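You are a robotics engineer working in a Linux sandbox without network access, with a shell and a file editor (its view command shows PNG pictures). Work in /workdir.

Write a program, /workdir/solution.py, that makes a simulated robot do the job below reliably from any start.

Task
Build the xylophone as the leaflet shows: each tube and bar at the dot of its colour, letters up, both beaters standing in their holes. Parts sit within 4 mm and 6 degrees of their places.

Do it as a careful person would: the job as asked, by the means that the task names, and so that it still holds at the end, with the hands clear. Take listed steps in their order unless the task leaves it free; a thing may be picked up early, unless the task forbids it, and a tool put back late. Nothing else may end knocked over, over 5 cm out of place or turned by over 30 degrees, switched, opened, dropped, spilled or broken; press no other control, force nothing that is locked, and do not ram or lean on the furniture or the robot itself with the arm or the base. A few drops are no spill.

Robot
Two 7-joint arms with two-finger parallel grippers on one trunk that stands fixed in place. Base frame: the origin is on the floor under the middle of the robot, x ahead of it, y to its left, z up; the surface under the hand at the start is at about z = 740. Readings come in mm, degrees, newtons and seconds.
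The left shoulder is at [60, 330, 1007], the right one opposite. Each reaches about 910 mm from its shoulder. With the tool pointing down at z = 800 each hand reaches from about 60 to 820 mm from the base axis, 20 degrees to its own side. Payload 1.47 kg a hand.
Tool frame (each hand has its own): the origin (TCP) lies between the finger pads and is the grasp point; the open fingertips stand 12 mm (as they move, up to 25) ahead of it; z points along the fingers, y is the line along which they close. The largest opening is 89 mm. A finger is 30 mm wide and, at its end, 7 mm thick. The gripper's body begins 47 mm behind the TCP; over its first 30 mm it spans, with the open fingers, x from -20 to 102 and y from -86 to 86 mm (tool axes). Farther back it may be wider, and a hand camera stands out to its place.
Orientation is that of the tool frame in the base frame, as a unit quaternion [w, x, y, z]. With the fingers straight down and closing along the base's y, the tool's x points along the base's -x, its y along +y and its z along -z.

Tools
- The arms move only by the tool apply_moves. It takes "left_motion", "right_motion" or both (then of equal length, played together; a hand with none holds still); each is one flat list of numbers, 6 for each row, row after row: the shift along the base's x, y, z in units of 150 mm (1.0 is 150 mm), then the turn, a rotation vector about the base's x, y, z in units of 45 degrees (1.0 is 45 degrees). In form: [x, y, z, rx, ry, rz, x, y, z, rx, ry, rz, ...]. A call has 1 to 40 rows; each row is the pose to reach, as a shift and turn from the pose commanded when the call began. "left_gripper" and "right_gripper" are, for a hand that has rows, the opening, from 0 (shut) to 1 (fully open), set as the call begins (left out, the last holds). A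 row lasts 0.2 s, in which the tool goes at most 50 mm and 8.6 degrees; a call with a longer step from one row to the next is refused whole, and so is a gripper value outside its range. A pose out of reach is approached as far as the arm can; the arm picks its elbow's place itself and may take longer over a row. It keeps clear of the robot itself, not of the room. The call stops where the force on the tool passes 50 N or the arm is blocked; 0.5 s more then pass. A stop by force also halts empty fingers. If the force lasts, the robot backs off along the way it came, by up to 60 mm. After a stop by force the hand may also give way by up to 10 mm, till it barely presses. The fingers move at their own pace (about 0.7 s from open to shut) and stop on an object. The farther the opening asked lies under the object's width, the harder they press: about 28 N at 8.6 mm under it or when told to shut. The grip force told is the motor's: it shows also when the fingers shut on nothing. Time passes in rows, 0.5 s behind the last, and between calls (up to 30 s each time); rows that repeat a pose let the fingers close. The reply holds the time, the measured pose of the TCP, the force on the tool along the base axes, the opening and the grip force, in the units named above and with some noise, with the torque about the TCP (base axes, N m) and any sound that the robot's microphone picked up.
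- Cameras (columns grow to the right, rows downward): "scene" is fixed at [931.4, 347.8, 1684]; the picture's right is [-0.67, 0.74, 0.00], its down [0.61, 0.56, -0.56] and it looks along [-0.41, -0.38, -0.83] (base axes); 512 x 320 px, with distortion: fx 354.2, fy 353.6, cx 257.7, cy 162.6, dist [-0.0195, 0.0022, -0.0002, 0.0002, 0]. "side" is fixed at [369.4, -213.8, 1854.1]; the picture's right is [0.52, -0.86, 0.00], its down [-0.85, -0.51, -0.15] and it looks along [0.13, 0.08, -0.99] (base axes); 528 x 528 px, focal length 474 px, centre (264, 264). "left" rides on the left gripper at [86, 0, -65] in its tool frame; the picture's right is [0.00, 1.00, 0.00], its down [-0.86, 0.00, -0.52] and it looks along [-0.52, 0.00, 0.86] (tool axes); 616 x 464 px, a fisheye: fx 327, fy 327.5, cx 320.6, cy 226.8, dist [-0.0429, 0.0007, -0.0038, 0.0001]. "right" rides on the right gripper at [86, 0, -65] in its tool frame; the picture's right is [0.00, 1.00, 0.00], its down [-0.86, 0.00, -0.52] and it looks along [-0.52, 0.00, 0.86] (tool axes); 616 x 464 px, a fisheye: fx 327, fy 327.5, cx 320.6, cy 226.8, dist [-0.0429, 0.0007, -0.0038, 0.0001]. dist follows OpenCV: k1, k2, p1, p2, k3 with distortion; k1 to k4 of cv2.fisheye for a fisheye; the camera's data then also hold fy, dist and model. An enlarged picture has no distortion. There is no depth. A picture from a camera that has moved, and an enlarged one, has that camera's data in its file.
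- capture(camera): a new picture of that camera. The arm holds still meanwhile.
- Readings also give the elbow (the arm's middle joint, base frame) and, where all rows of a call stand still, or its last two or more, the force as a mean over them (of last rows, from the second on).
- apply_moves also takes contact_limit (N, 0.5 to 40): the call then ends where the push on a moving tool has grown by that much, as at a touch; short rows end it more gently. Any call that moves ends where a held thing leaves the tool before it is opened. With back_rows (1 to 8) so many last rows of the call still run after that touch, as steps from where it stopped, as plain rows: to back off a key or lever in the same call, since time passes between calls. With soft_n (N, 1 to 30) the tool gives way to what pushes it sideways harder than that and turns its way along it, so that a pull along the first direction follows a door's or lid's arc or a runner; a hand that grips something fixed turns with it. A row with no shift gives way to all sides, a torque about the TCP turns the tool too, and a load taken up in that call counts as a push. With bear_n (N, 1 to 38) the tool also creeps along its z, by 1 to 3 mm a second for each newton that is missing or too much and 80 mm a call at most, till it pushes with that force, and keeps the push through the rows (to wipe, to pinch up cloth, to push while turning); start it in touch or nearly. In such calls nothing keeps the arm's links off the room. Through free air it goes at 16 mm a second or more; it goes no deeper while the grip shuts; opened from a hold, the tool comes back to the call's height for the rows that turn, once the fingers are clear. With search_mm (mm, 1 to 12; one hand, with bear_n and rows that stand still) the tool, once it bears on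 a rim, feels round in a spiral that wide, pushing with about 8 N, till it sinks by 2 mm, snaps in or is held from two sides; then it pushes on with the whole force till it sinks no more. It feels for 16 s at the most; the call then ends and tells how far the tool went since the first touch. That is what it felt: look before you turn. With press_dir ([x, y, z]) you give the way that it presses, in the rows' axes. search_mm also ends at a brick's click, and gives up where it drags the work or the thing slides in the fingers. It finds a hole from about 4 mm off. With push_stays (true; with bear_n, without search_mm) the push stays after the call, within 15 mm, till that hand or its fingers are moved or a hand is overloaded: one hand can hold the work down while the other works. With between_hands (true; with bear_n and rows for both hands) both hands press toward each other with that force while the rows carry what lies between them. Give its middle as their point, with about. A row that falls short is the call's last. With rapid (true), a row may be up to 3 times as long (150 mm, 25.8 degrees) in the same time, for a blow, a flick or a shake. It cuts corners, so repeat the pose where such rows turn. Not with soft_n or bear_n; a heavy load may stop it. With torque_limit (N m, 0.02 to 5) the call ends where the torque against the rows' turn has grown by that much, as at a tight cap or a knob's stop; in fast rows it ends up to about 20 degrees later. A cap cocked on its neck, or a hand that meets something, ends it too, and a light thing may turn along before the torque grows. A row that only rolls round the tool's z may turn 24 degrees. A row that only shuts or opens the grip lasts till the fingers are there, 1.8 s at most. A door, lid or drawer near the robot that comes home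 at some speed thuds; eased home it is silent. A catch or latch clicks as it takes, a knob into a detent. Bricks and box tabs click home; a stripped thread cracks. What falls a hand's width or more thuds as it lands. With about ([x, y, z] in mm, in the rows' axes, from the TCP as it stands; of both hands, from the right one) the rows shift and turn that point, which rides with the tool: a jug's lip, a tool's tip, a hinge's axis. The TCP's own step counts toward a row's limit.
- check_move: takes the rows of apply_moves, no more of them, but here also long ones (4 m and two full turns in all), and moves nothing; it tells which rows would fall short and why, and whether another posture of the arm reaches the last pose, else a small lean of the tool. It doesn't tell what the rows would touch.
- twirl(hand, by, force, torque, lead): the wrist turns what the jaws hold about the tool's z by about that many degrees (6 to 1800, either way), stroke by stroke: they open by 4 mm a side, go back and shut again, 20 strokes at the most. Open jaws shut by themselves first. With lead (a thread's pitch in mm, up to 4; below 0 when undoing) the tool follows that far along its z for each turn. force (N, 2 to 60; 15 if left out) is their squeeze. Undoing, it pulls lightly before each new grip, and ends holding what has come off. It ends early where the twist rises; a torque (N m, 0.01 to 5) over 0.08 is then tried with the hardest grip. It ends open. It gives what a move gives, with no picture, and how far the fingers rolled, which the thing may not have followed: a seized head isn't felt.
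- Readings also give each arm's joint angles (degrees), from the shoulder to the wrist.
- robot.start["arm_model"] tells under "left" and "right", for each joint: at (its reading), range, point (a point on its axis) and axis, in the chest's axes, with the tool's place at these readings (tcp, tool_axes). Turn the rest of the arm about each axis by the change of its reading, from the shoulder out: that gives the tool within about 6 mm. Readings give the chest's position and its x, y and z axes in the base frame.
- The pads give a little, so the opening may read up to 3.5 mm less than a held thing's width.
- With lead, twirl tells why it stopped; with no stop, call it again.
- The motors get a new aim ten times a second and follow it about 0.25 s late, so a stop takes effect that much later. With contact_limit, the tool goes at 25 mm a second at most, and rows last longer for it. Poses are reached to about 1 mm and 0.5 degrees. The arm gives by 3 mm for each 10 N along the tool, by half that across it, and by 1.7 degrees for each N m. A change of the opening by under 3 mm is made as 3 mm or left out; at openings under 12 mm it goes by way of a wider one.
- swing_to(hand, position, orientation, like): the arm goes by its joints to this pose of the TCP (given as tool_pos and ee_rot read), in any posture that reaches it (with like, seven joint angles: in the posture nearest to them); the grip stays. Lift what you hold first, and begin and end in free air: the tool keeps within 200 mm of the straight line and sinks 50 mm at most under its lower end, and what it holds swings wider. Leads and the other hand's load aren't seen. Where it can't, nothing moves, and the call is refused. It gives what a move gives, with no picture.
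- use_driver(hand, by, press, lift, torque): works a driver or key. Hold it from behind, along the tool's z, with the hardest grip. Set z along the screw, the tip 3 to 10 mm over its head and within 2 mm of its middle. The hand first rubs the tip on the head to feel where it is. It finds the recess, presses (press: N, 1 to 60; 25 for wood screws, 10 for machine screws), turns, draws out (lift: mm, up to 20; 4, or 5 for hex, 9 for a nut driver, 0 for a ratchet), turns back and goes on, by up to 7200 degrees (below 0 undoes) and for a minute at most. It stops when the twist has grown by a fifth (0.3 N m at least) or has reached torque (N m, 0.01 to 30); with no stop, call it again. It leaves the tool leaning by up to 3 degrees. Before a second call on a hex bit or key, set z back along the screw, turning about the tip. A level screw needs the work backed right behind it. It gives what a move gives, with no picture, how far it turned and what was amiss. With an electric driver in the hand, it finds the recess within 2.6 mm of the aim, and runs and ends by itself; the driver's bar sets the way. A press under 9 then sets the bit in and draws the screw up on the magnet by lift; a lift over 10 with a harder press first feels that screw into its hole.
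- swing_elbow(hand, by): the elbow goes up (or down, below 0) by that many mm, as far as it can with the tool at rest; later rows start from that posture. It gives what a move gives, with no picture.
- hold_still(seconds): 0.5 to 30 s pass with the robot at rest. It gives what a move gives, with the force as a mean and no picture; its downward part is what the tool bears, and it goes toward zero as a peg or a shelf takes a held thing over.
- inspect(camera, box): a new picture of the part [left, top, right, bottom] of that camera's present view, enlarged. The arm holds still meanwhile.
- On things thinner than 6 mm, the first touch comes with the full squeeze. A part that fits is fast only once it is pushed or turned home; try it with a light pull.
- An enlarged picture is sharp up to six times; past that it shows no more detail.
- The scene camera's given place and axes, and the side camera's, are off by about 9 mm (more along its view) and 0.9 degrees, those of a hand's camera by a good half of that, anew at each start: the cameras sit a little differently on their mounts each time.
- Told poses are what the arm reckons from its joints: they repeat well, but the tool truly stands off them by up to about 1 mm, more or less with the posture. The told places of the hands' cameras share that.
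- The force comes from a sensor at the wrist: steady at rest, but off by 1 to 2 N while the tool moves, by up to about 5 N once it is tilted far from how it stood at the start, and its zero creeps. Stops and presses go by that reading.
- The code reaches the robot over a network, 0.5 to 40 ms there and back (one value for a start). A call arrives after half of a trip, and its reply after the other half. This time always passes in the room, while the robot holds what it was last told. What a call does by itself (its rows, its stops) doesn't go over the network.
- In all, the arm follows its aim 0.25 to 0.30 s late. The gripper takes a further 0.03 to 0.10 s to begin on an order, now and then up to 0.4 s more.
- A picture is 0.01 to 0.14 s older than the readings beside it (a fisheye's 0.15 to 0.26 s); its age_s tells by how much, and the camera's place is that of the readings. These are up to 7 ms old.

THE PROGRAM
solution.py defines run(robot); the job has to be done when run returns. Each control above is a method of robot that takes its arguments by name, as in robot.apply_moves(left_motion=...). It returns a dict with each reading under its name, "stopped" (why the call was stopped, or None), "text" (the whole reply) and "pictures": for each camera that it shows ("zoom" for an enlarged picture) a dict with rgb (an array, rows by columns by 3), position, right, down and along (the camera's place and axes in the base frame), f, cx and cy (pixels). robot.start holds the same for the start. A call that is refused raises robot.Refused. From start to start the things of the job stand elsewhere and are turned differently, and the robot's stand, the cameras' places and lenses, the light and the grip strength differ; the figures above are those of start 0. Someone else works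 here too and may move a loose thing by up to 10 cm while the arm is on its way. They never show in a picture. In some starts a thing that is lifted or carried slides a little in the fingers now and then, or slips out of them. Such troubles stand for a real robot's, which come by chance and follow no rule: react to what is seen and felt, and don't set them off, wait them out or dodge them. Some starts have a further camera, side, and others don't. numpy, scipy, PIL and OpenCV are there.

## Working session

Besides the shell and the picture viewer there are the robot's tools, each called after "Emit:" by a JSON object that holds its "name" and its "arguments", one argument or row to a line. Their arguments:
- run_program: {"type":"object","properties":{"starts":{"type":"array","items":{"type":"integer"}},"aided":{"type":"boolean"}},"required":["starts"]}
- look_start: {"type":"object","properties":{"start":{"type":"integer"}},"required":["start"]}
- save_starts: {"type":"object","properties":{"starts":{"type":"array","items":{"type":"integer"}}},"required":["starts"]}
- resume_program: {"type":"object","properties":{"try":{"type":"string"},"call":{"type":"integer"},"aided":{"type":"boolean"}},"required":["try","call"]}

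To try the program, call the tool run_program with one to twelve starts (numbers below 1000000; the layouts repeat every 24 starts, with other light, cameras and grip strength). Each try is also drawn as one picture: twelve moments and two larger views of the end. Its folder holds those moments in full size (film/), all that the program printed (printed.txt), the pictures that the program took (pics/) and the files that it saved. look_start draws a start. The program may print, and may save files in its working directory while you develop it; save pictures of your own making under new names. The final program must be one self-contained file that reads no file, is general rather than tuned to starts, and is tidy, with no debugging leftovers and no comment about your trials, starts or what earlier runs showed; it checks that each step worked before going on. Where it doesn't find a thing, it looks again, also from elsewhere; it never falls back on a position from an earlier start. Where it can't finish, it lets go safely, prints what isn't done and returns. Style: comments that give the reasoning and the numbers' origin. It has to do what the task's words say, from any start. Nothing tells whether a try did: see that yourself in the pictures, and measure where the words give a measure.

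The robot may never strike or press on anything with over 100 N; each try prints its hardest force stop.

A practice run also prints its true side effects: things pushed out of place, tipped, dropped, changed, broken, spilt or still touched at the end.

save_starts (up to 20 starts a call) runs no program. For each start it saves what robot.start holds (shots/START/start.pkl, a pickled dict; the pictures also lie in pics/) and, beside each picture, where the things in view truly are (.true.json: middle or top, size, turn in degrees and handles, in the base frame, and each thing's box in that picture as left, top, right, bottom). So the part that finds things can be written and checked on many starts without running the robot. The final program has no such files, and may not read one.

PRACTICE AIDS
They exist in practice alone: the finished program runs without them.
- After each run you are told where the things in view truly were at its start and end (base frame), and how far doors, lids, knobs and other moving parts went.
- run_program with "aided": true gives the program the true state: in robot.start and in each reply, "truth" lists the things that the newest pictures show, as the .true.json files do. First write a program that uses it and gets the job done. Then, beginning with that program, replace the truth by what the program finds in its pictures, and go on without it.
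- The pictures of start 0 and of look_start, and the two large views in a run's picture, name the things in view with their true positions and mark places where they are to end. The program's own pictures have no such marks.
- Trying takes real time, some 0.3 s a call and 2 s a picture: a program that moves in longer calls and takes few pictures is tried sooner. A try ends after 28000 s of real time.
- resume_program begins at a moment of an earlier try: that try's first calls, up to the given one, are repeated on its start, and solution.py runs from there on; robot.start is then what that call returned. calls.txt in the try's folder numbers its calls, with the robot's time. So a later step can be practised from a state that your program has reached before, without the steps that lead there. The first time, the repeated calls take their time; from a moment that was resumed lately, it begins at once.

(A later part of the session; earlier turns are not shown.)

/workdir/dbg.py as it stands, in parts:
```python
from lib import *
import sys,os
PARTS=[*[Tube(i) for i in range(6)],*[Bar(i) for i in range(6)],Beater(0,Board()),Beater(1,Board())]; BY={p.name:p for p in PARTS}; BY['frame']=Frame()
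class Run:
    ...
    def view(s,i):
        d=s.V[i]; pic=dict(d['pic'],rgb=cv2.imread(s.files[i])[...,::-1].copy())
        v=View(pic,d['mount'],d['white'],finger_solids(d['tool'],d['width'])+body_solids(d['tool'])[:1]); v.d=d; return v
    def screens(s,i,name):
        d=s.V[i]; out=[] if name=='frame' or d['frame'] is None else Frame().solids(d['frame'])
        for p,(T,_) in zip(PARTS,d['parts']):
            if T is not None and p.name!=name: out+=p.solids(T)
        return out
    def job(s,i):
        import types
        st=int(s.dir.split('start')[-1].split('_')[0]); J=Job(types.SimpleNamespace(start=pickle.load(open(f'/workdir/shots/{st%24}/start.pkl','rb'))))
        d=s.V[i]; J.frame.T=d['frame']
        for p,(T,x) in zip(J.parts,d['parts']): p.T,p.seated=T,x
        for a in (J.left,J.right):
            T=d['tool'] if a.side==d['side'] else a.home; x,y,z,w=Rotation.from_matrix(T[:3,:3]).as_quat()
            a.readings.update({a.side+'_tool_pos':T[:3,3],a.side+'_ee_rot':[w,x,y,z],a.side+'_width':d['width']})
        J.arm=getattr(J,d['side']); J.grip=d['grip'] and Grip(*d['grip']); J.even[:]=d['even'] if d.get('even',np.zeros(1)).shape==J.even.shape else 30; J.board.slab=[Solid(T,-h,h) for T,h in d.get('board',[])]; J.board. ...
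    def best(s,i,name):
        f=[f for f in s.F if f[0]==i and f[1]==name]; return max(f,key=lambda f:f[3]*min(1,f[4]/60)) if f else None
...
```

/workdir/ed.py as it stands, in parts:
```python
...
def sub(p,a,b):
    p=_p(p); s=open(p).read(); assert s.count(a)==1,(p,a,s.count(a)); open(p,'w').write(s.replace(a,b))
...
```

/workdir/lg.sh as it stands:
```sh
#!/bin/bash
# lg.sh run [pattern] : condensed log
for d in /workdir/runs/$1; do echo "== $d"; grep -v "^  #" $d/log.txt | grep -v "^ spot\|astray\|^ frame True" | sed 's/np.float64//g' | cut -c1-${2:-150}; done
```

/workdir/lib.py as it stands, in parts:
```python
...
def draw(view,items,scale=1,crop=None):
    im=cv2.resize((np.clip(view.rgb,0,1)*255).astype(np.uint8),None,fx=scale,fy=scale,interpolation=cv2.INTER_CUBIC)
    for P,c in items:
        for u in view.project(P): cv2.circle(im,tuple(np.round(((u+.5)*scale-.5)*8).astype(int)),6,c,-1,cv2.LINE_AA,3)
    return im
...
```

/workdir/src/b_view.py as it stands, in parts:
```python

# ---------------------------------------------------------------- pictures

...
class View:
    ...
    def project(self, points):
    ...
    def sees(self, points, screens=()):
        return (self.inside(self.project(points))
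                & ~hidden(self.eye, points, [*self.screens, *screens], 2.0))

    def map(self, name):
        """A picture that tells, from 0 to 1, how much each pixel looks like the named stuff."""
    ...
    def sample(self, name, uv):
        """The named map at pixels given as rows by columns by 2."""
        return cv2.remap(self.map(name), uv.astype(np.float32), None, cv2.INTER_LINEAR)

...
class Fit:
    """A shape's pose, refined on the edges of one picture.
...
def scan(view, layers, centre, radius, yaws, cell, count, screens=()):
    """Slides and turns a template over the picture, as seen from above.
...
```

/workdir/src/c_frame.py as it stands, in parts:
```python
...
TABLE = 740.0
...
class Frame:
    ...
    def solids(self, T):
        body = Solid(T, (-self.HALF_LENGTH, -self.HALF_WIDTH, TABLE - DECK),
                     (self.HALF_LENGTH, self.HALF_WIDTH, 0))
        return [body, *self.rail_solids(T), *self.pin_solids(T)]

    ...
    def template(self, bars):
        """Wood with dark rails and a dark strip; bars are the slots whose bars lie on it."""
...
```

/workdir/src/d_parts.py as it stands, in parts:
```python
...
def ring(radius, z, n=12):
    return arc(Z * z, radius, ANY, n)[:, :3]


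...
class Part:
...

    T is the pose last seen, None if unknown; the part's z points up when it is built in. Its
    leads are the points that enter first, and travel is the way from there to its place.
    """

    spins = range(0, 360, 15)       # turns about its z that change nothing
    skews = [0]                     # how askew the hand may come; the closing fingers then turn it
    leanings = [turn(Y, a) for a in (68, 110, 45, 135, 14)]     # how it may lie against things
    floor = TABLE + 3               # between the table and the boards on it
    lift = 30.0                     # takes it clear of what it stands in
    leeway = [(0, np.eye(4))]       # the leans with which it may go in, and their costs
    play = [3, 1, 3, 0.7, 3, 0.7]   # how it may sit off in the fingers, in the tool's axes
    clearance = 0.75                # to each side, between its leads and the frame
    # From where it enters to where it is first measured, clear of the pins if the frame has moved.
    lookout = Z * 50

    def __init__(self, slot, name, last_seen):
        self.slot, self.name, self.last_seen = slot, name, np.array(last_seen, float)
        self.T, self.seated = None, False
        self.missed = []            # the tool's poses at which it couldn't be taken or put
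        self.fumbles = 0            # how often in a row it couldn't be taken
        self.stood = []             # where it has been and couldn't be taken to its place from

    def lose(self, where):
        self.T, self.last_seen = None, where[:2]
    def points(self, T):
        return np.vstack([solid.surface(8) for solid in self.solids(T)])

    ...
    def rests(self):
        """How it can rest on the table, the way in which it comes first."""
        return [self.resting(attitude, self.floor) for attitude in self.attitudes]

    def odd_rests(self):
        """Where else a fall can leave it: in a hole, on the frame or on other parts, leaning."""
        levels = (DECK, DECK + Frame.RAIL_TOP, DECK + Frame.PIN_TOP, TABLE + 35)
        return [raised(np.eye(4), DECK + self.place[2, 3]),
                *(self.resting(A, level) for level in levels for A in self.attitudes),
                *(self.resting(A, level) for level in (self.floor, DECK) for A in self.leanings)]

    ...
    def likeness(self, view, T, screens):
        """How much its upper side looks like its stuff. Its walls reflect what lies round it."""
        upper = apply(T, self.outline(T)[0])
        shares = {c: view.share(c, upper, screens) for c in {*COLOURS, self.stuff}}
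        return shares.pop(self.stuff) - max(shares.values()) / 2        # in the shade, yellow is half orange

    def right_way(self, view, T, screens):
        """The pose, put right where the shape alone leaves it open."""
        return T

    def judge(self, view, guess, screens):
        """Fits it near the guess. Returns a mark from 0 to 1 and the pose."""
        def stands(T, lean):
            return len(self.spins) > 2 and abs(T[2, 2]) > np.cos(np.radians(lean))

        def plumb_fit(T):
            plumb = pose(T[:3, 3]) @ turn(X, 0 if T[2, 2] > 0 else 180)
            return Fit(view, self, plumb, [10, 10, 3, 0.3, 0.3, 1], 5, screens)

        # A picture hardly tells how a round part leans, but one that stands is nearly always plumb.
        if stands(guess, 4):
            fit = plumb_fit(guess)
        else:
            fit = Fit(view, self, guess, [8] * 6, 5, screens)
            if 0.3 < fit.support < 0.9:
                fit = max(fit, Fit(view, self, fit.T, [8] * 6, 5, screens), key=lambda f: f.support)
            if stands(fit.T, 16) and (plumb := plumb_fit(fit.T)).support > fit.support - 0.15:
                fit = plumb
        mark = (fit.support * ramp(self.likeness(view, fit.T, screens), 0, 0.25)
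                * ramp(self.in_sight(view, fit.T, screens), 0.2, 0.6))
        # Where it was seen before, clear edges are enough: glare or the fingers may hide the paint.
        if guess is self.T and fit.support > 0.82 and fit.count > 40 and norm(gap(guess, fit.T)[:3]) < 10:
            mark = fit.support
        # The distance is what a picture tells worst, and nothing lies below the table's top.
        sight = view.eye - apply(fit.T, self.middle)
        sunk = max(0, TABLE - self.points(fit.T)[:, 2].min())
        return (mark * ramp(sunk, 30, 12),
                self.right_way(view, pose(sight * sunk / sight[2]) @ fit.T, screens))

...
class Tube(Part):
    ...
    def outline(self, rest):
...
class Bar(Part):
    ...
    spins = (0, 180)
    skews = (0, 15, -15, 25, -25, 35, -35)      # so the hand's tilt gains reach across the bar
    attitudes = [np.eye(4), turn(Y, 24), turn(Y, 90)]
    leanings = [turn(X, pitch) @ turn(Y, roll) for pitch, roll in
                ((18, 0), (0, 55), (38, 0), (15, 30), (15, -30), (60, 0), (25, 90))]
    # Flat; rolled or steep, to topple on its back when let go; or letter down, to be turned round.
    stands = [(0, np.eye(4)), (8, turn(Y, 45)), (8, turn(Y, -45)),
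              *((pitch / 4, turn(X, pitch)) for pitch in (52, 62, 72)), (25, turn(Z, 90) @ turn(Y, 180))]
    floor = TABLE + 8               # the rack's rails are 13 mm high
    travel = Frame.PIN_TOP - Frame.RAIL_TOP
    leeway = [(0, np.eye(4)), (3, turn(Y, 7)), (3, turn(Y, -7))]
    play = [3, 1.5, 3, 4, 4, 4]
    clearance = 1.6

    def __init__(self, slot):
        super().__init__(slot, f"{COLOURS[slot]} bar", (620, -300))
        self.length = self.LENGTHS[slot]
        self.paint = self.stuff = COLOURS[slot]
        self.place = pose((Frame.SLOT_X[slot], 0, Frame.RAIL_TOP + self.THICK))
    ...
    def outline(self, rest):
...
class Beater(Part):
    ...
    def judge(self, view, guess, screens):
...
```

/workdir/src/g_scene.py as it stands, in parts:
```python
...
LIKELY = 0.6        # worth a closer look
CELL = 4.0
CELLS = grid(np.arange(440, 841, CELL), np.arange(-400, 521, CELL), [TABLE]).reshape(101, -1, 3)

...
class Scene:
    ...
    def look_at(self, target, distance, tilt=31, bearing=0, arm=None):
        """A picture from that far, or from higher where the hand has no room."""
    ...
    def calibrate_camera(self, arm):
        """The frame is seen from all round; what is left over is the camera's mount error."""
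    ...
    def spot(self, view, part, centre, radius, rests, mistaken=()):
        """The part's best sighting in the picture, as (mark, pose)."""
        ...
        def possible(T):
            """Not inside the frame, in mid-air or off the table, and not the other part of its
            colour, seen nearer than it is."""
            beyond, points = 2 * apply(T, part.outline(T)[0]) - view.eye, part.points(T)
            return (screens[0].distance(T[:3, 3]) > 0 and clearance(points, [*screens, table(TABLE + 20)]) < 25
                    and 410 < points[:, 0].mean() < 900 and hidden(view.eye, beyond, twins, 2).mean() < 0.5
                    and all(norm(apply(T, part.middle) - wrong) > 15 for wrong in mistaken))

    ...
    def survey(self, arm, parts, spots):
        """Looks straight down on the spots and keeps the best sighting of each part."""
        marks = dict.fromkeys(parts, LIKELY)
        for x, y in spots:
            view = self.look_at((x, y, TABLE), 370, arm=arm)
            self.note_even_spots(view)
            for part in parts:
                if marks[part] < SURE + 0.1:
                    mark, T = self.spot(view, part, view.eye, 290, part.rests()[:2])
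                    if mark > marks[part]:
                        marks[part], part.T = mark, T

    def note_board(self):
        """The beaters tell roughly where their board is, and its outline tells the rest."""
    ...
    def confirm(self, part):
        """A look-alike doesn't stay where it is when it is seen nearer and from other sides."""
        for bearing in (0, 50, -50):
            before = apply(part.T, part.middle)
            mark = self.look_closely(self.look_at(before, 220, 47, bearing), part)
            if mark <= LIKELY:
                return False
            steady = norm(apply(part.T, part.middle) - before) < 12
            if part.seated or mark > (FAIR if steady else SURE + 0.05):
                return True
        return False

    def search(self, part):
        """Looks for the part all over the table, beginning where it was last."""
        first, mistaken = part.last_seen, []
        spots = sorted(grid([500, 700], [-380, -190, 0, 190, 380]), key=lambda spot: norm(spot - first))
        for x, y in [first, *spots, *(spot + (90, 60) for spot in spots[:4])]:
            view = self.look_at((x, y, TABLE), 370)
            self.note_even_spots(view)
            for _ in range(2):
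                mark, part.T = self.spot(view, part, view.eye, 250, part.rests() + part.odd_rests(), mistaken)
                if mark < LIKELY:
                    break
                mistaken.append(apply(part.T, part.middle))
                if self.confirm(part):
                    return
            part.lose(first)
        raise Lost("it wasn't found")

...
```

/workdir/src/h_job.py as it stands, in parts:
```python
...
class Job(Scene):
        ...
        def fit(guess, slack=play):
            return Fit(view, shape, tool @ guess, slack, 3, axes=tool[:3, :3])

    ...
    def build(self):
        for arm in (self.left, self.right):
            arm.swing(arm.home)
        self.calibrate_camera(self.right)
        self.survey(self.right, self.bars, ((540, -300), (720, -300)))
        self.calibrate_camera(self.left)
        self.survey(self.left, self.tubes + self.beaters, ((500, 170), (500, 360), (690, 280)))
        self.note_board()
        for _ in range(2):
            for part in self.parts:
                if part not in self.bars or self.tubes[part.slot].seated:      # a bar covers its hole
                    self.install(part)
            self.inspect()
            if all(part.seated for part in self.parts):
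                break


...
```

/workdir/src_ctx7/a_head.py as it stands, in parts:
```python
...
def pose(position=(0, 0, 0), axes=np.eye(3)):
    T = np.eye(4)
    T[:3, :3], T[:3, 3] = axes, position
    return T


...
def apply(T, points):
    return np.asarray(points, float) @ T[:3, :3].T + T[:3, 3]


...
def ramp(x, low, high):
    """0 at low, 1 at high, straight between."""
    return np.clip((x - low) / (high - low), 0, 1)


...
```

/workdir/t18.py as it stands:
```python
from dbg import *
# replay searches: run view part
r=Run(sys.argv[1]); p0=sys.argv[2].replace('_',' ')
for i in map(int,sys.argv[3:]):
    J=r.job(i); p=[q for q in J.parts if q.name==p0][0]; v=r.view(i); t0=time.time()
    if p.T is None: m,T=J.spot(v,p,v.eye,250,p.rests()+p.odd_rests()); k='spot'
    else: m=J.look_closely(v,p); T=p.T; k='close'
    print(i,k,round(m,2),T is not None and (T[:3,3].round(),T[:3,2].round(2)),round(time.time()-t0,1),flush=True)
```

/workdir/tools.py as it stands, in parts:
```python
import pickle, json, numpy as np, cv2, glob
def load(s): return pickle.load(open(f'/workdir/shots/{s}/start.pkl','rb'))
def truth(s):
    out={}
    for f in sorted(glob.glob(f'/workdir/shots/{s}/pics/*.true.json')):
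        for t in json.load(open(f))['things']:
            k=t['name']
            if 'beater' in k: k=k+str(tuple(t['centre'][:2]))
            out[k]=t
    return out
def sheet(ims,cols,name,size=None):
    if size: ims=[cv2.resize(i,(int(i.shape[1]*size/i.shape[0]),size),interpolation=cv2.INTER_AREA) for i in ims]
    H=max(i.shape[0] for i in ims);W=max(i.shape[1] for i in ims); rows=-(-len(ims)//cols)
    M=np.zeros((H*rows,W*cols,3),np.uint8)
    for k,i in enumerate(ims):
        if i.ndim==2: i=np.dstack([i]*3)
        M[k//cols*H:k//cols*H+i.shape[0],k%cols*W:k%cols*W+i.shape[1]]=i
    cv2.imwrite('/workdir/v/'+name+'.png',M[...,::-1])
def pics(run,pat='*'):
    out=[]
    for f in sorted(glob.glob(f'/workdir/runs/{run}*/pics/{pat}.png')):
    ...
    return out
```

```bash
cd /workdir && export OMP_NUM_THREADS=1; ./lg.sh '021_start29*' 140 | sed -n 1,70p; python3 t18.py 021_start29 orange_tube 23 24 25; cat lib.py | head -40
```

```text
== /workdir/runs/021_start29
CAL right [-0.93 3.69 -0.21 -0.32 0.19 -0.65] frame [600.2 -6.7 838] 1.1
CAL left [-1.01 5.17 -6.85 0.01 0.07 0.04] frame [601 -7.2 838] 1.7
BOARD ('[722.1 336.8]', (1.2), 1.0, 93)
INSTALL red tube call 65 cpu 41
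 close v17 0.83 [651 375 829] err[0 1 -2] tilt0/0
 close v18 1.0 [652 375 831] err[1 1 0] tilt0/0
 PICK 2.3 l az60 tilt33 lean-0 open 49 direct
 grip v19 0.94/91 best0.94 [0 0.2 -0.5 0.1 0 0.1] err[1 0 0] tilt0/0
 grip v20 0.95/91 best0.95 [-0.4 0.2 0 0.1 0 0.1] err[0 -1 0] tilt0/0
 peck in az17 tilt33 lean0
 let go [463 -12 857] tilt 0
 CHECK v21 red tube 0.96 [-0.6 -0.4 -0.6 0.1 0.1 0] err[0 0 -1] tilt0/0
INSTALL orange tube call 87 cpu 45
 close v22 1.0 [513 292 821] err[0 1 0] tilt0/0
 PICK 2.3 l az60 tilt33 lean-0 open 49 direct
SETBACK #94 the left arm was stopped: stopped in row 5 (left hand): the held thing left the tool
 SPOT v24 orange tube 0.83 [528 542 755] err[14 229 5] tilt148/0
 close v25 0.79 [466 611 757] err[-47 281 -27] tilt89/0
 close v26 0.75 [466 610 762] err[-46 279 -25] tilt83/0
 close v27 0.54 False 
 close v28 0.62 [466 607 762] err[-46 277 -26] tilt83/0
 PICK 3.5 l az90 tilt-35 lean2 open 49 direct
SETBACK #124 the left arm was stopped: stopped in row 22 (left hand): the held thing left the tool
 SPOT v30 orange tube 0.85 [601 -28 857] err[3 -240 100] tilt88/87
 close v31 0.8 [601 -30 857] err[3 -241 100] tilt87/87
 close v32 0.77 [598 -30 841] err[-1 -240 89] tilt94/87
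 close v33 0.72 [600 -31 855] err[2 -242 104] tilt95/87
SETBACK #142 no hand has room and reach to take it
 SPOT v35 orange tube 0.0 False 
 SPOT v36 orange tube 0.87 [601 -30 856] err[3 -241 98] tilt86/87
 close v37 0.72 [601 -30 857] err[2 -241 100] tilt88/87
 close v38 0.74 [599 -30 848] err[1 -240 95] tilt92/87
 close v39 0.74 [599 -32 852] err[1 -242 104] tilt101/87
 close v40 0.4 False 
 close v41 0.7 [597 -31 842] err[-1 -241 88] tilt93/87
SETBACK #173 no hand has room and reach to take it
 SPOT v43 orange tube 0.0 False 
 SPOT v44 orange tube 0.82 [601 -30 856] err[3 -241 98] tilt86/87
 close v45 0.78 [601 -29 856] err[2 -240 100] tilt87/87
 close v46 0.73 [596 -29 838] err[-2 -240 86] tilt94/87
 close v47 0.72 [501 -39 844] err[-21 -243 86] tilt86/87
SETBACK #193 no hand has room and reach to take it
INSTALL yellow tube call 195 cpu 327
 close v48 1.0 [663 174 809] err[0 1 1] tilt0/0
 PICK 2.1 l az-75 tilt33 lean-0 open 49 direct
SETBACK #202 the left arm was stopped: stopped in row 5 (left hand): the held thing left the tool
 SPOT v50 yellow tube 0.96 [751 161 758] err[1 2 0] tilt86/87
 close v51 0.96 [750 160 762] err[0 0 3] tilt82/87
 close v52 0.92 [752 160 758] err[1 0 1] tilt86/87
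 PICK 21.2 l az-9 tilt9 lean-2 open 49 STAGE
   TEXT ['heard: thud']
INJECT at [616 290 822]
SETBACK #224 injected drop
SETBACK #224 it slipped out of the fingers
 SPOT v54 yellow tube 0.88 [655 288 765] err[0 1 -3] tilt90/90
 close v55 0.87 [656 288 769] err[1 1 -1] tilt86/90
 close v56 0.82 [654 289 765] err[-1 1 -3] tilt90/90
 close v57 0.79 [656 289 767] err[1 2 0] tilt91/90
 close v58 0.89 [656 288 766] err[0 1 0] tilt92/90
 PICK 21.9 l az-130 tilt-3 lean2 open 84 STAGE
 grip v59 0.80/47 best0.95 [-0.3 0 -2 0.7 -20 -1] err[1 1 1] tilt86/85
 let go [691 192 781] tilt 87
 close v60 0.86 [803 176 758] err[1 2 1] tilt86/87
 close v61 0.91 [803 175 758] err[1 2 1] tilt86/87
 PICK 25.4 l az71 tilt9 lean18 open 49 STAGE
SETBACK #271 the fingers met something on the way down
 close v63 0.82 [805 176 756] err[2 3 1] tilt90/87
 PICK 25.8 l az-108 tilt5 lean-15 open 49 STAGE
 grip v64 0.73/106 best0.76 [-1 0.7 2.2 0 0 0] err[-1 3 -1] tilt87/84
23 spot 0.06 (array([726., -54., 957.]), array([-0., -0.,  1.])) 14.2
24 spot 0.83 (array([528., 542., 755.]), array([ 0.02,  0.53, -0.85])) 23.2
25 close 0.79 (array([466., 611., 757.]), array([-0.  ,  1.  ,  0.01])) 11.6
import glob as _g
for _f in sorted(_g.glob('/workdir/src/[a-y]_*.py')): exec(compile(open(_f).read(),_f,'exec'))
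from tools import *
import time
def toolpose(st,h):
    q=st[h+'_ee_rot']; return pose(st[h+'_tool_pos'],Rotation.from_quat([*q[1:],q[0]]).as_matrix())
def mkview(l,mount,white):
    T=toolpose(l['st'],l['cam']); return View(l['pic'],mount,white,finger_solids(T,l['st'][l['cam']+'_width'])+body_solids(T)[:1])
def draw(view,items,scale=1,crop=None):
    im=cv2.resize((np.clip(view.rgb,0,1)*255).astype(np.uint8),None,fx=scale,fy=scale,interpolation=cv2.INTER_CUBIC)
    for P,c in items:
        for u in view.project(P): cv2.circle(im,tuple(np.round(((u+.5)*scale-.5)*8).astype(int)),6,c,-1,cv2.LINE_AA,3)
    return im
def fitpts(f):
    if not f.count: return []
    P=apply(f.T,f.points); ok=(abs(f.misfit(f.T))<1.2)&(f.clear>.3)
    return [(P[ok],(0,255,255)),(P[~ok],(255,0,255))]
```

```bash
cd /workdir && export OMP_NUM_THREADS=1; cat > t31.py <<'E'
from dbg import *
r=Run('021_start29'); J=r.job(24); v=r.view(24); p=J.tubes[1]
print(v.eye, v.d['truth'] and [ (t['name'],t['centre'],t.get('tilt')) for t in v.d['truth']])
sc=J.solids(p)
for k,rest in enumerate(p.rests()):
    yaws=p.yaws(rest,15 if rest[2,2]>0.9 else 6)
    print(k,[tuple(np.round(s,2)) for s in scan(v,p.template(rest),v.eye,250,yaws,2.5,5,sc[:1])])
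T=pose((513,292,821))
print(p.judge(v,T,sc)[0], p.likeness(v,T,sc), Fit(v,p,T,[10,10,3,.3,.3,1],5,sc).support)
a=draw(v,[]); b=cv2.cvtColor((v.map('orange')*255).astype(np.uint8),cv2.COLOR_GRAY2RGB)
sheet([a,b],2,'a')
u=v.project(apply(T,ring(14,0)));print(v.sample('hsv',u[None]).round(2), np.percentile(v.map('hsv')[...,2],80))
E
python3 t31.py
```

```text
[ 509.6597665   292.71267389 1117.07392057] [('xylophone frame', [601.0, -8.0, 810.0], 0), ('red resonator', [462.0, -12.0, 809.0], 0), ('red bar', [581.0, -280.0, 760.0], 0), ('orange resonator', [513.0, 292.0, 783.0], 0), ('orange bar', [773.0, -229.0, 758.0], 6), ('yellow resonator', [663.0, 173.0, 774.0], 0), ('yellow bar', [465.0, -280.0, 760.0], 0), ('green resonator', [639.0, 427.0, 769.0], 0), ('green bar', [639.0, -280.0, 760.0], 0), ('blue resonator', [488.0, 425.0, 766.0], 0), ('blue bar', [523.0, -280.0, 760.0], 0), ('purple resonator', [580.0, 196.0, 761.0], 0), ('purple bar', [697.0, -280.0, 760.0], 0), ('xylophone beater', [723.0, 377.0, 838.0], 2), ('xylophone beater', [723.0, 295.0, 837.0], 0), ('tube board', [612.0, 333.0, 762.0], 0)]
0 [(np.float64(0.41), np.float64(532.16), np.float64(500.21), np.float64(0.0)), (np.float64(0.37), np.float64(467.16), np.float64(517.71), np.float64(0.0)), (np.float64(0.36), np.float64(467.16), np.float64(535.21), np.float64(0.0)), (np.float64(0.27), np.float64(514.66), np.float64(500.21), np.float64(0.0)), (np.float64(0.26), np.float64(509.66), np.float64(295.21), np.float64(0.0))]
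1 [(np.float64(0.44), np.float64(497.16), np.float64(542.71), np.float64(354.0)), (np.float64(0.41), np.float64(472.16), np.float64(542.71), np.float64(108.0)), (np.float64(0.39), np.float64(467.16), np.float64(542.71), np.float64(270.0)), (np.float64(0.38), np.float64(557.16), np.float64(532.71), np.float64(168.0)), (np.float64(0.37), np.float64(529.66), np.float64(530.21), np.float64(270.0))]
2 [(np.float64(0.81), np.float64(512.16), np.float64(292.71), np.float64(0.0)), (np.float64(0.4), np.float64(527.16), np.float64(502.71), np.float64(0.0)), (np.float64(0.37), np.float64(472.16), np.float64(540.21), np.float64(12.0)), (np.float64(0.31), np.float64(472.16), np.float64(515.21), np.float64(12.0)), (np.float64(0.26), np.float64(537.16), np.float64(542.71), np.float64(0.0))]
0.0 -0.02051788941025734 0.9076437950134277
[[[37.06  0.47  0.97]
  [37.22  0.44  0.97]
  [38.66  0.39  0.97]
  [38.55  0.35  0.97]
  [39.89  0.33  0.97]
  [40.3   0.33  0.97]
  [39.67  0.33  0.97]
  [39.39  0.36  0.97]
  [39.31  0.37  0.97]
  [39.09  0.41  0.97]
  [37.87  0.43  0.97]
  [37.56  0.46  0.97]]] 0.6210127
```

View /workdir/v/a.png

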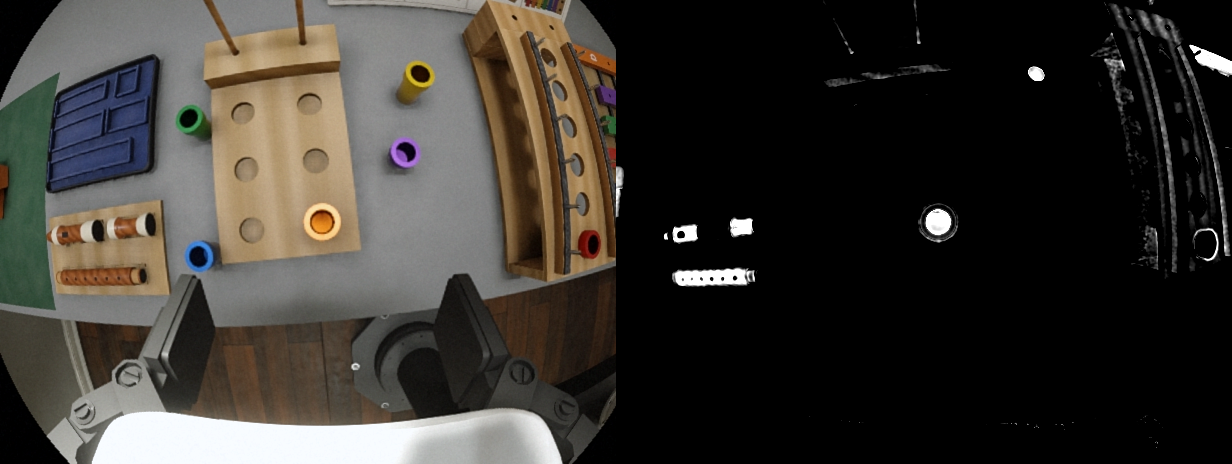

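```bash
cd /workdir && export OMP_NUM_THREADS=1; cat > t32.py <<'E'
import glob,re,collections
rows=[]
for d in sorted(glob.glob('runs/02[01]_*')+glob.glob('runs/01[6-9]_*')):
    try: L=open(d+'/log.txt').read().split('\n')
    except: continue
    best={}
    for l in L:
        if l.startswith('INSTALL'): break
        m=re.match(r' spot v(\d+) (\w+ \w+) ([\d.]+)',l)
        if m: best[m[2]]=max(best.get(m[2],0),float(m[3]))
    low={k:v for k,v in best.items() if v<0.9}
    print(d[5:],low)
E
python3 t32.py; cat tools.py | head -30; ls shots | wc -l
```

```text
016_start24 {'orange bar': 0.89, 'yellow tube': 0.79}
016_start25 {'red tube': 0.84}
016_start30 {'red tube': 0.83}
016_start34 {'orange bar': 0.79, 'red tube': 0.75}
016_start35 {'red tube': 0.81, 'green tube': 0.8}
016_start39 {'yellow tube': 0.89}
016_start45 {}
016_start47 {}
017_start26 {'yellow tube': 0.89}
017_start36 {'yellow tube': 0.87}
017_start37 {}
017_start38 {'red tube': 0.79, 'green tube': 0.88}
017_start43 {}
017_start59 {}
018_start42 {'red tube': 0.85, 'yellow tube': 0.88}
018_start44 {'orange tube': 0.84, 'yellow tube': 0.84, 'beater 2': 0.65}
018_start58 {}
018_start61 {'yellow tube': 0.87}
018_start62 {'red tube': 0.77, 'orange tube': 0.76, 'yellow tube': 0.86, 'green tube': 0.77, 'blue tube': 0.87, 'purple tube': 0.88, 'beater 2': 0.89}
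018_start71 {}
019_start44 {'orange tube': 0.85, 'yellow tube': 0.85, 'beater 2': 0.63}
019_start58 {}
019_start62 {'red tube': 0.74, 'orange tube': 0.75, 'yellow tube': 0.89, 'green tube': 0.79}
019_start71 {}
020_start73 {'red tube': 0.81}
020_start74 {'orange tube': 0.88, 'yellow tube': 0.81}
020_start78 {'red tube': 0.89}
020_start82 {}
020_start83 {}
020_start86 {'red tube': 0.86, 'green tube': 0.79}
020_start90 {'red tube': 0.85, 'yellow tube': 0.89}
020_start95 {}
021_start27 {'red tube': 0.87}
021_start29 {'red tube': 0.89}
021_start31 {'red tube': 0.83}
021_start33 {'yellow tube': 0.87, 'blue tube': 0.63}
021_start58 {'red tube': 0.79}
021_start62 {'red tube': 0.76, 'orange tube': 0.88, 'yellow tube': 0.88, 'green tube': 0.8}
import pickle, json, numpy as np, cv2, glob
def load(s): return pickle.load(open(f'/workdir/shots/{s}/start.pkl','rb'))
def truth(s):
    out={}
    for f in sorted(glob.glob(f'/workdir/shots/{s}/pics/*.true.json')):
        for t in json.load(open(f))['things']:
            k=t['name']
            if 'beater' in k: k=k+str(tuple(t['centre'][:2]))
            out[k]=t
    return out
def sheet(ims,cols,name,size=None):
    if size: ims=[cv2.resize(i,(int(i.shape[1]*size/i.shape[0]),size),interpolation=cv2.INTER_AREA) for i in ims]
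    H=max(i.shape[0] for i in ims);W=max(i.shape[1] for i in ims); rows=-(-len(ims)//cols)
    M=np.zeros((H*rows,W*cols,3),np.uint8)
    for k,i in enumerate(ims):
        if i.ndim==2: i=np.dstack([i]*3)
        M[k//cols*H:k//cols*H+i.shape[0],k%cols*W:k%cols*W+i.shape[1]]=i
    cv2.imwrite('/workdir/v/'+name+'.png',M[...,::-1])
def pics(run,pat='*'):
    out=[]
    for f in sorted(glob.glob(f'/workdir/runs/{run}*/pics/{pat}.png')):
        d=json.load(open(f[:-3]+'json')); d={k:(np.array(v) if isinstance(v,list) else v) for k,v in d.items()}
        d['rgb']=cv2.imread(f)[...,::-1].copy(); d['file']=f; out.append(d)
    return out
24
```

```bash
cd /workdir && export OMP_NUM_THREADS=1; cat > t33.py <<'E'
from tools import *
ims=[]
for s in range(24):
    st=load(s); p=st['pictures']['scene']['rgb']; im=p.copy(); cv2.putText(im,str(s),(4,20),0,.7,(255,255,0),2); ims.append(im)
sheet(ims[:12],4,'a'); sheet(ims[12:],4,'b')
names=set()
for s in range(24):
    t=truth(s); names|={k for k in t if 'beater' not in k}
print(names)
E
python3 t33.py
```

```text
{'blue resonator', 'orange bar', 'yellow resonator', 'recorder middle joint', 'orange resonator', 'blue bar', 'green resonator', 'red resonator', 'purple resonator', 'bar board', 'yellow bar', 'recorder head joint', 'red bar', 'purple bar', 'tube board', 'xylophone frame', 'green bar'}
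```

View /workdir/v/a.png

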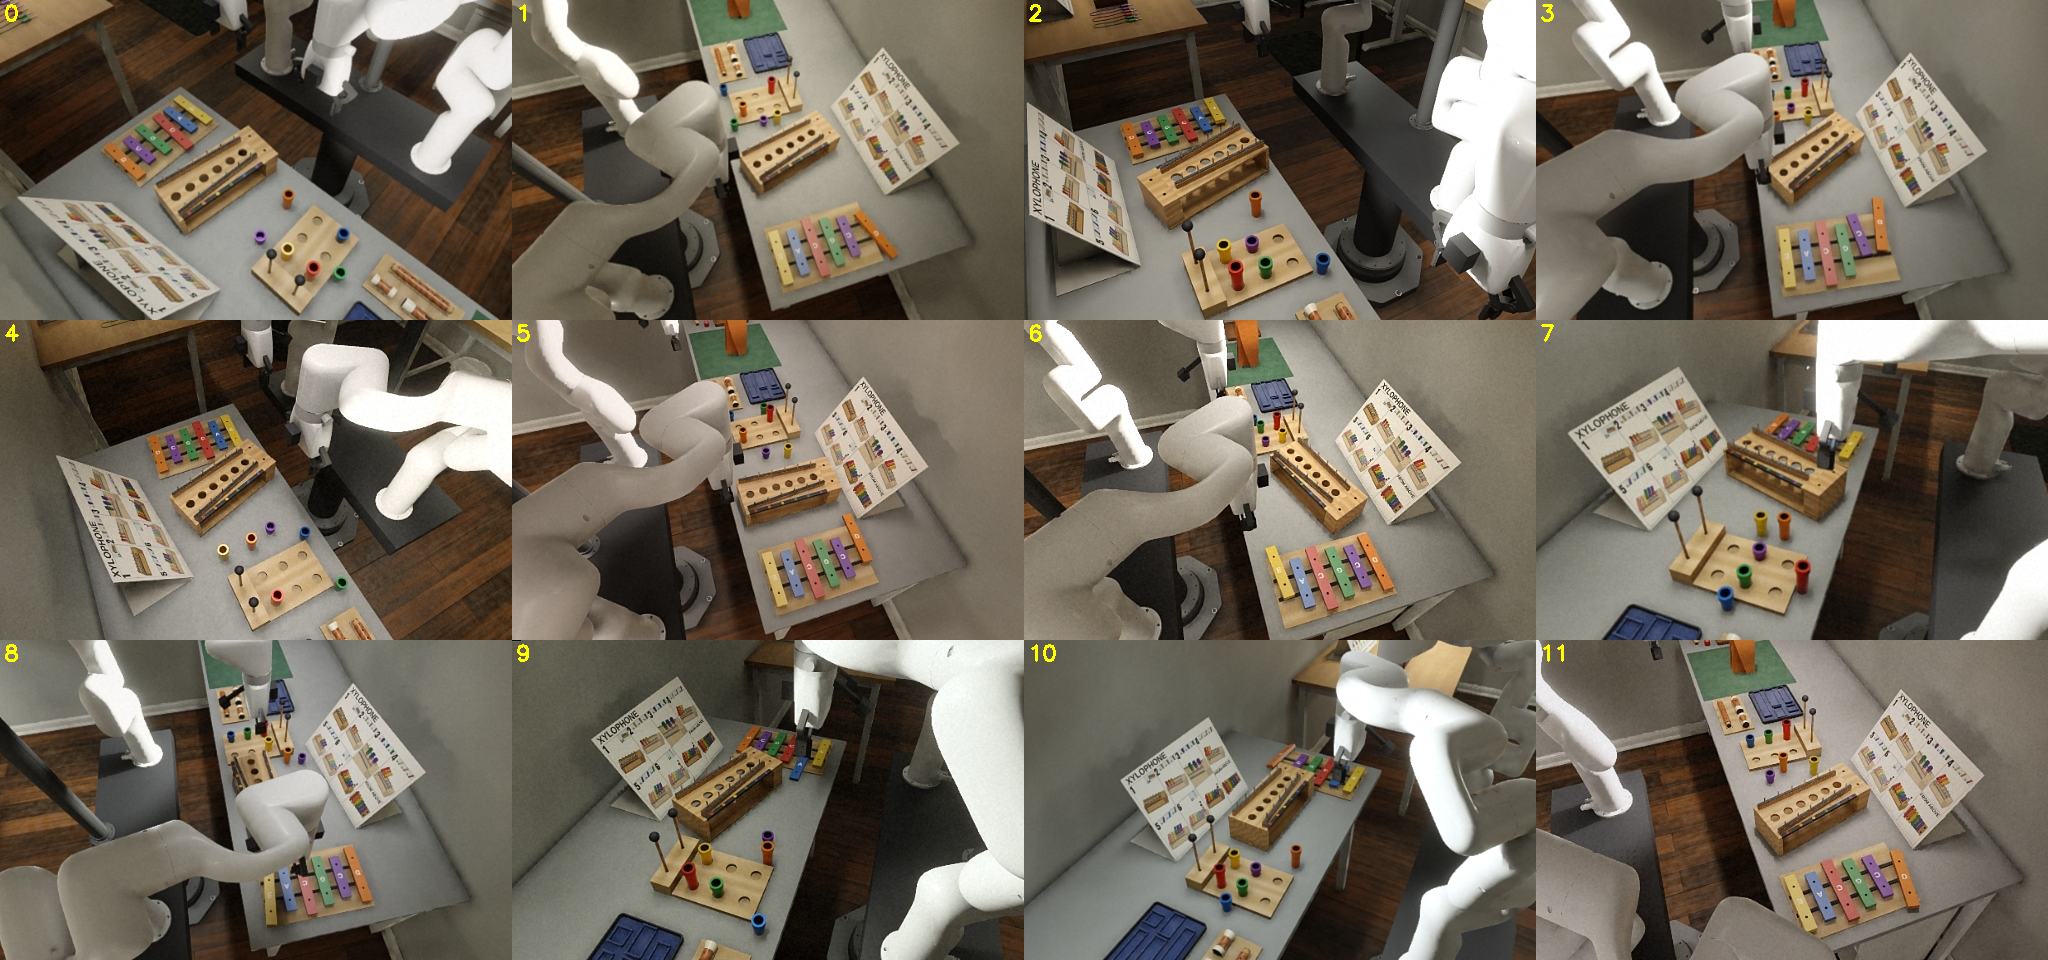

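View /workdir/v/b.png

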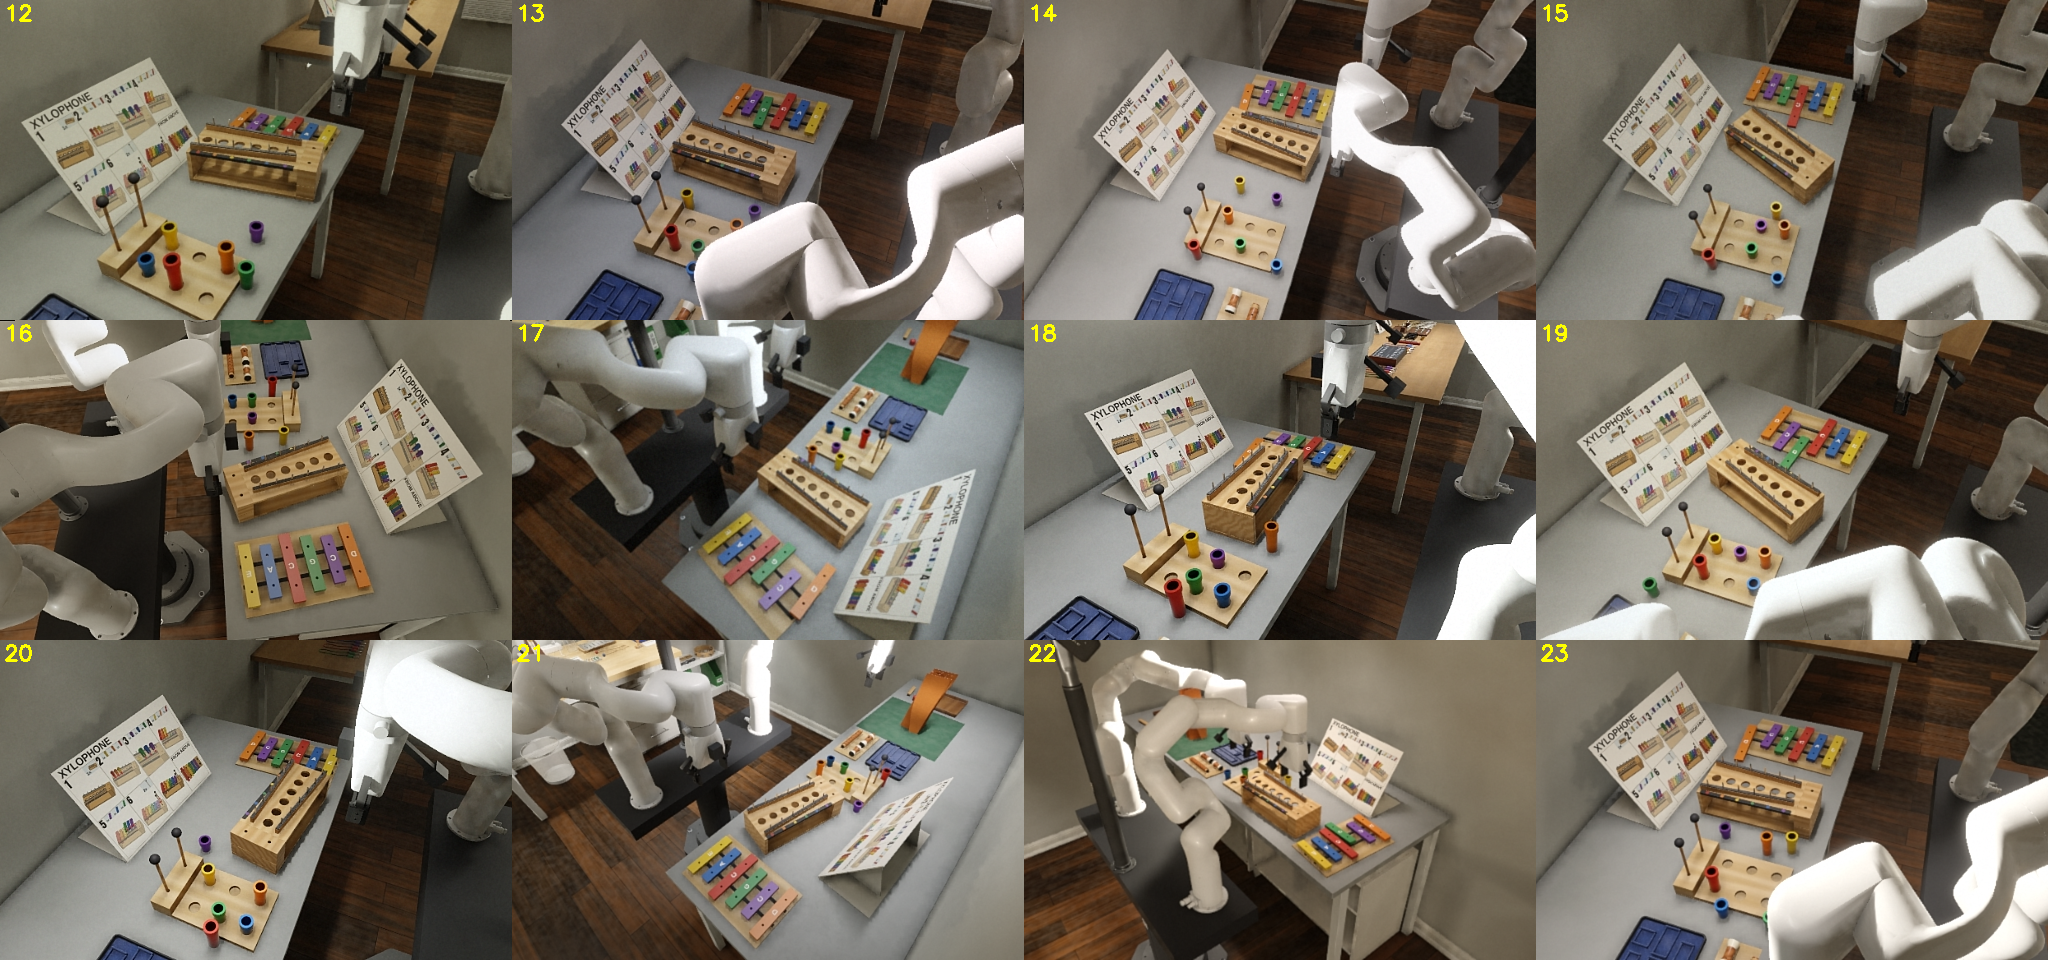

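```bash
cd /workdir && export OMP_NUM_THREADS=1; cp -r src src_ctx8; cat ed.py; python3 - <<'E'
from ed import *
sub('g_scene','and 410 < points[:, 0].mean() < 900','and 330 < points[:, 0].mean() < 900')
sub('d_parts','''        self.stood = []             # where it has been and couldn't be taken to its place from
''','''        self.stood = []             # where it has been and couldn't be taken to its place from
        self.surveyed = []          # pictures of the table as it was, with all the parts screened
''')
sub('d_parts','''    def right_way(self, view, T, screens):
        """The pose, put right where the shape alone leaves it open."""
''','''    def stranger(self, T):
        """Whether some other thing of its colour lay there from the beginning."""
        upper = apply(T, self.outline(T)[0])
        painted = ((view, upper[view.sample(self.stuff, view.project(upper)[None])[0] > 0.6])
                   for view in self.surveyed)
        enough = 0.4 * len(upper)
        return any(len(points) > enough and view.sees(points).sum() > enough for view, points in painted)

    def right_way(self, view, T, screens):
        """The pose, put right where the shape alone leaves it open."""
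''')
sub('d_parts','''        return (mark * ramp(sunk, 30, 12),
''','''        return (mark * ramp(sunk, 30, 12) * (0.8 if self.stranger(fit.T) else 1),
''')
sub('d_parts','''    floor = TABLE + 3               # between the table and the boards on it
''','''    floor = TABLE + 3               # between the table and the boards on it
    comes = 1                       # in how many of its attitudes it may be laid out
''')
sub('d_parts','''    floor = TABLE + 8               # the rack's rails are 13 mm high
''','''    floor = TABLE + 8               # the rack's rails are 13 mm high
    comes = 2
''')
sub('g_scene','''        """Looks straight down on the spots and keeps the best sighting of each part."""
        marks = dict.fromkeys(parts, LIKELY)
        for x, y in spots:
            view = self.look_at((x, y, TABLE), 370, arm=arm)
''','''        """Looks down on the spots and keeps each part's best sighting. Returns the pictures."""
        marks, views = dict.fromkeys(parts, LIKELY), []
        for x, y in spots:
            views.append(view := self.look_at((x, y, TABLE), 370, arm=arm))
''')
sub('g_scene','''part.rests()[:2])
                    if mark > marks[part]:
                        marks[part], part.T = mark, T
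''','''part.rests()[:part.comes])
                    if mark > marks[part]:
                        marks[part], part.T = mark, T
        return views

    def take_stock(self):
        """Finds all the things: the bars lie on the right, the tubes and beaters on the left."""
        self.calibrate_camera(self.right)
        views = self.survey(self.right, self.bars, ((540, -300), (720, -300)))
        self.calibrate_camera(self.left)
        views += self.survey(self.left, self.tubes + self.beaters, ((500, 170), (500, 360), (690, 280)))
        for view in views:
            view.screens += self.solids()
        for part in self.tubes + self.bars:
            part.surveyed = views
        self.note_board()
''')
sub('h_job','''        self.calibrate_camera(self.right)
        self.survey(self.right, self.bars, ((540, -300), (720, -300)))
        self.calibrate_camera(self.left)
        self.survey(self.left, self.tubes + self.beaters, ((500, 170), (500, 360), (690, 280)))
        self.note_board()
''','''        self.take_stock()
''')
sub('g_scene','''        for x, y in [first, *spots, *(spot + (90, 60) for spot in spots[:4])]:
            view = self.look_at((x, y, TABLE), 370)
''','''        for spot in [first, *spots, *(spot + (90, 60) for spot in spots[:4])]:
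            view = self.look_at((*spot, TABLE), 370, ASLANT if spot is first else 31)
''')
sub('g_scene','''self.look_at(before, 220, 47, bearing)''','''self.look_at(before, 220, ASLANT, bearing)''')
sub('g_scene','''CELL = 4.0
''','''ASLANT = 47         # the hand's tilt for a look without the glare that comes from straight above
CELL = 4.0
''')
# dbg: give replayed jobs their survey pictures
s=open('dbg.py').read()
s=s.replace("; return J\n    def best","""
        ids=[int(x) for x in dict.fromkeys(re.findall(r' spot v(\\d+)',open(s.dir+'/log.txt').read().split('INSTALL')[0]))]
        if i>max(ids):
            if not hasattr(s,'sv'):
                s.sv=[s.view(k) for k in ids]
                for v in s.sv: v.screens+=s.screens(max(ids)+1,'')
            for p in J.tubes+J.bars: p.surveyed=s.sv
        return J
    def best""").replace('import sys,os','import sys,os,re')
open('dbg.py','w').write(s)
E
python3 t18.py 021_start29 orange_tube 24 25 26 28 30 31; python3 t18.py 021_start29 yellow_tube 48 50 51 54 55; ./lg.sh '021_start33*' 120 | grep -A14 "INSTALL blue tube" | head -30
```

```text
def _p(p): return '/workdir/'+p if '.' in p else f'/workdir/src/{p}.py'
def sub(p,a,b):
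    p=_p(p); s=open(p).read(); assert s.count(a)==1,(p,a,s.count(a)); open(p,'w').write(s.replace(a,b))
def between(p,a,b,new):
    p=_p(p); s=open(p).read(); i=s.index(a); j=s.index(b,i) if b else len(s); open(p,'w').write(s[:i]+new+s[j:])
24 spot 0.69 (array([528., 487., 754.]), array([ 0.  , -0.88, -0.47])) 26.2
25 close 0.52 False 10.6
26 close 0.6 False 7.5
28 close 0.5 False 9.0
30 spot 0.85 (array([601., -28., 857.]), array([0.99, 0.12, 0.04])) 24.7
31 close 0.8 (array([601., -30., 857.]), array([0.99, 0.09, 0.05])) 4.6
48 close 1.0 (array([663., 174., 809.]), array([ 0., -0.,  1.])) 4.1
50 spot 0.96 (array([751., 161., 758.]), array([ 0.99, -0.16,  0.07])) 0.9
51 close 0.96 (array([750., 160., 762.]), array([ 0.98, -0.16,  0.14])) 0.6
54 spot 0.88 (array([655., 288., 765.]), array([ 0.77, -0.64,  0.  ])) 0.8
55 close 0.87 (array([656., 288., 769.]), array([ 0.76, -0.65,  0.06])) 18.3
INSTALL blue tube call 631 cpu 561
 close v116 0.6 False 
 close v117 0.76 [654 469 753] err[279 91 2] tilt125/0
 close v118 0.63 [571 523 772] err[175 123 17] tilt115/0
 close v119 0.61 [699 507 773] err[303 104 8] tilt92/0
 close v120 0.61 [415 407 748] err[27 39 5] tilt152/0
 close v121 0.66 [649 473 759] err[277 96 2] tilt110/0
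 close v122 0.64 [706 504 763] err[310 102 -6] tilt83/0
 close v123 0.59 False 
 close v124 0.67 [718 500 760] err[296 122 -7] tilt87/0
 close v125 0.67 [665 471 766] err[295 93 1] tilt94/0
 close v126 0.59 False 
 close v127 0.73 [664 469 758] err[294 92 -4] tilt98/0
 PICK 11.9 l az176 tilt-39 lean-26 open 49 direct
SETBACK #698 the fingers met something on the way down
```

```bash
cd /workdir && export OMP_NUM_THREADS=1; cat > t31.py <<'E'
from dbg import *
r=Run('021_start29'); J=r.job(24); v=r.view(24); p=J.tubes[1]
m,T=J.spot(v,p,v.eye,250,p.rests()+p.odd_rests())
print(m,p.stranger(T)); up=apply(T,p.outline(T)[0])
ims=[draw(v,[(up,(0,255,255))],2)[200:700,:500]]
for w in p.surveyed[2:]:
    print((w.sample('orange',w.project(up)[None])[0]>.6).mean(), w.sees(up).mean()); ims.append(draw(w,[(up,(0,255,255))]))
sheet(ims,4,'a')
E
python3 t31.py; python3 t18.py 021_start33 blue_tube 116 117 118 119 121 124 127
```

```text
0.6907230035490715 False
0.22727272727272727 1.0
0.0 0.0
116 close 0.48 False 10.1
117 close 0.6 False 12.6
118 close 0.42 False 2.9
119 close 0.49 False 8.0
121 close 0.53 False 9.7
124 close 0.44 False 4.6
127 close 0.52 False 7.7
```

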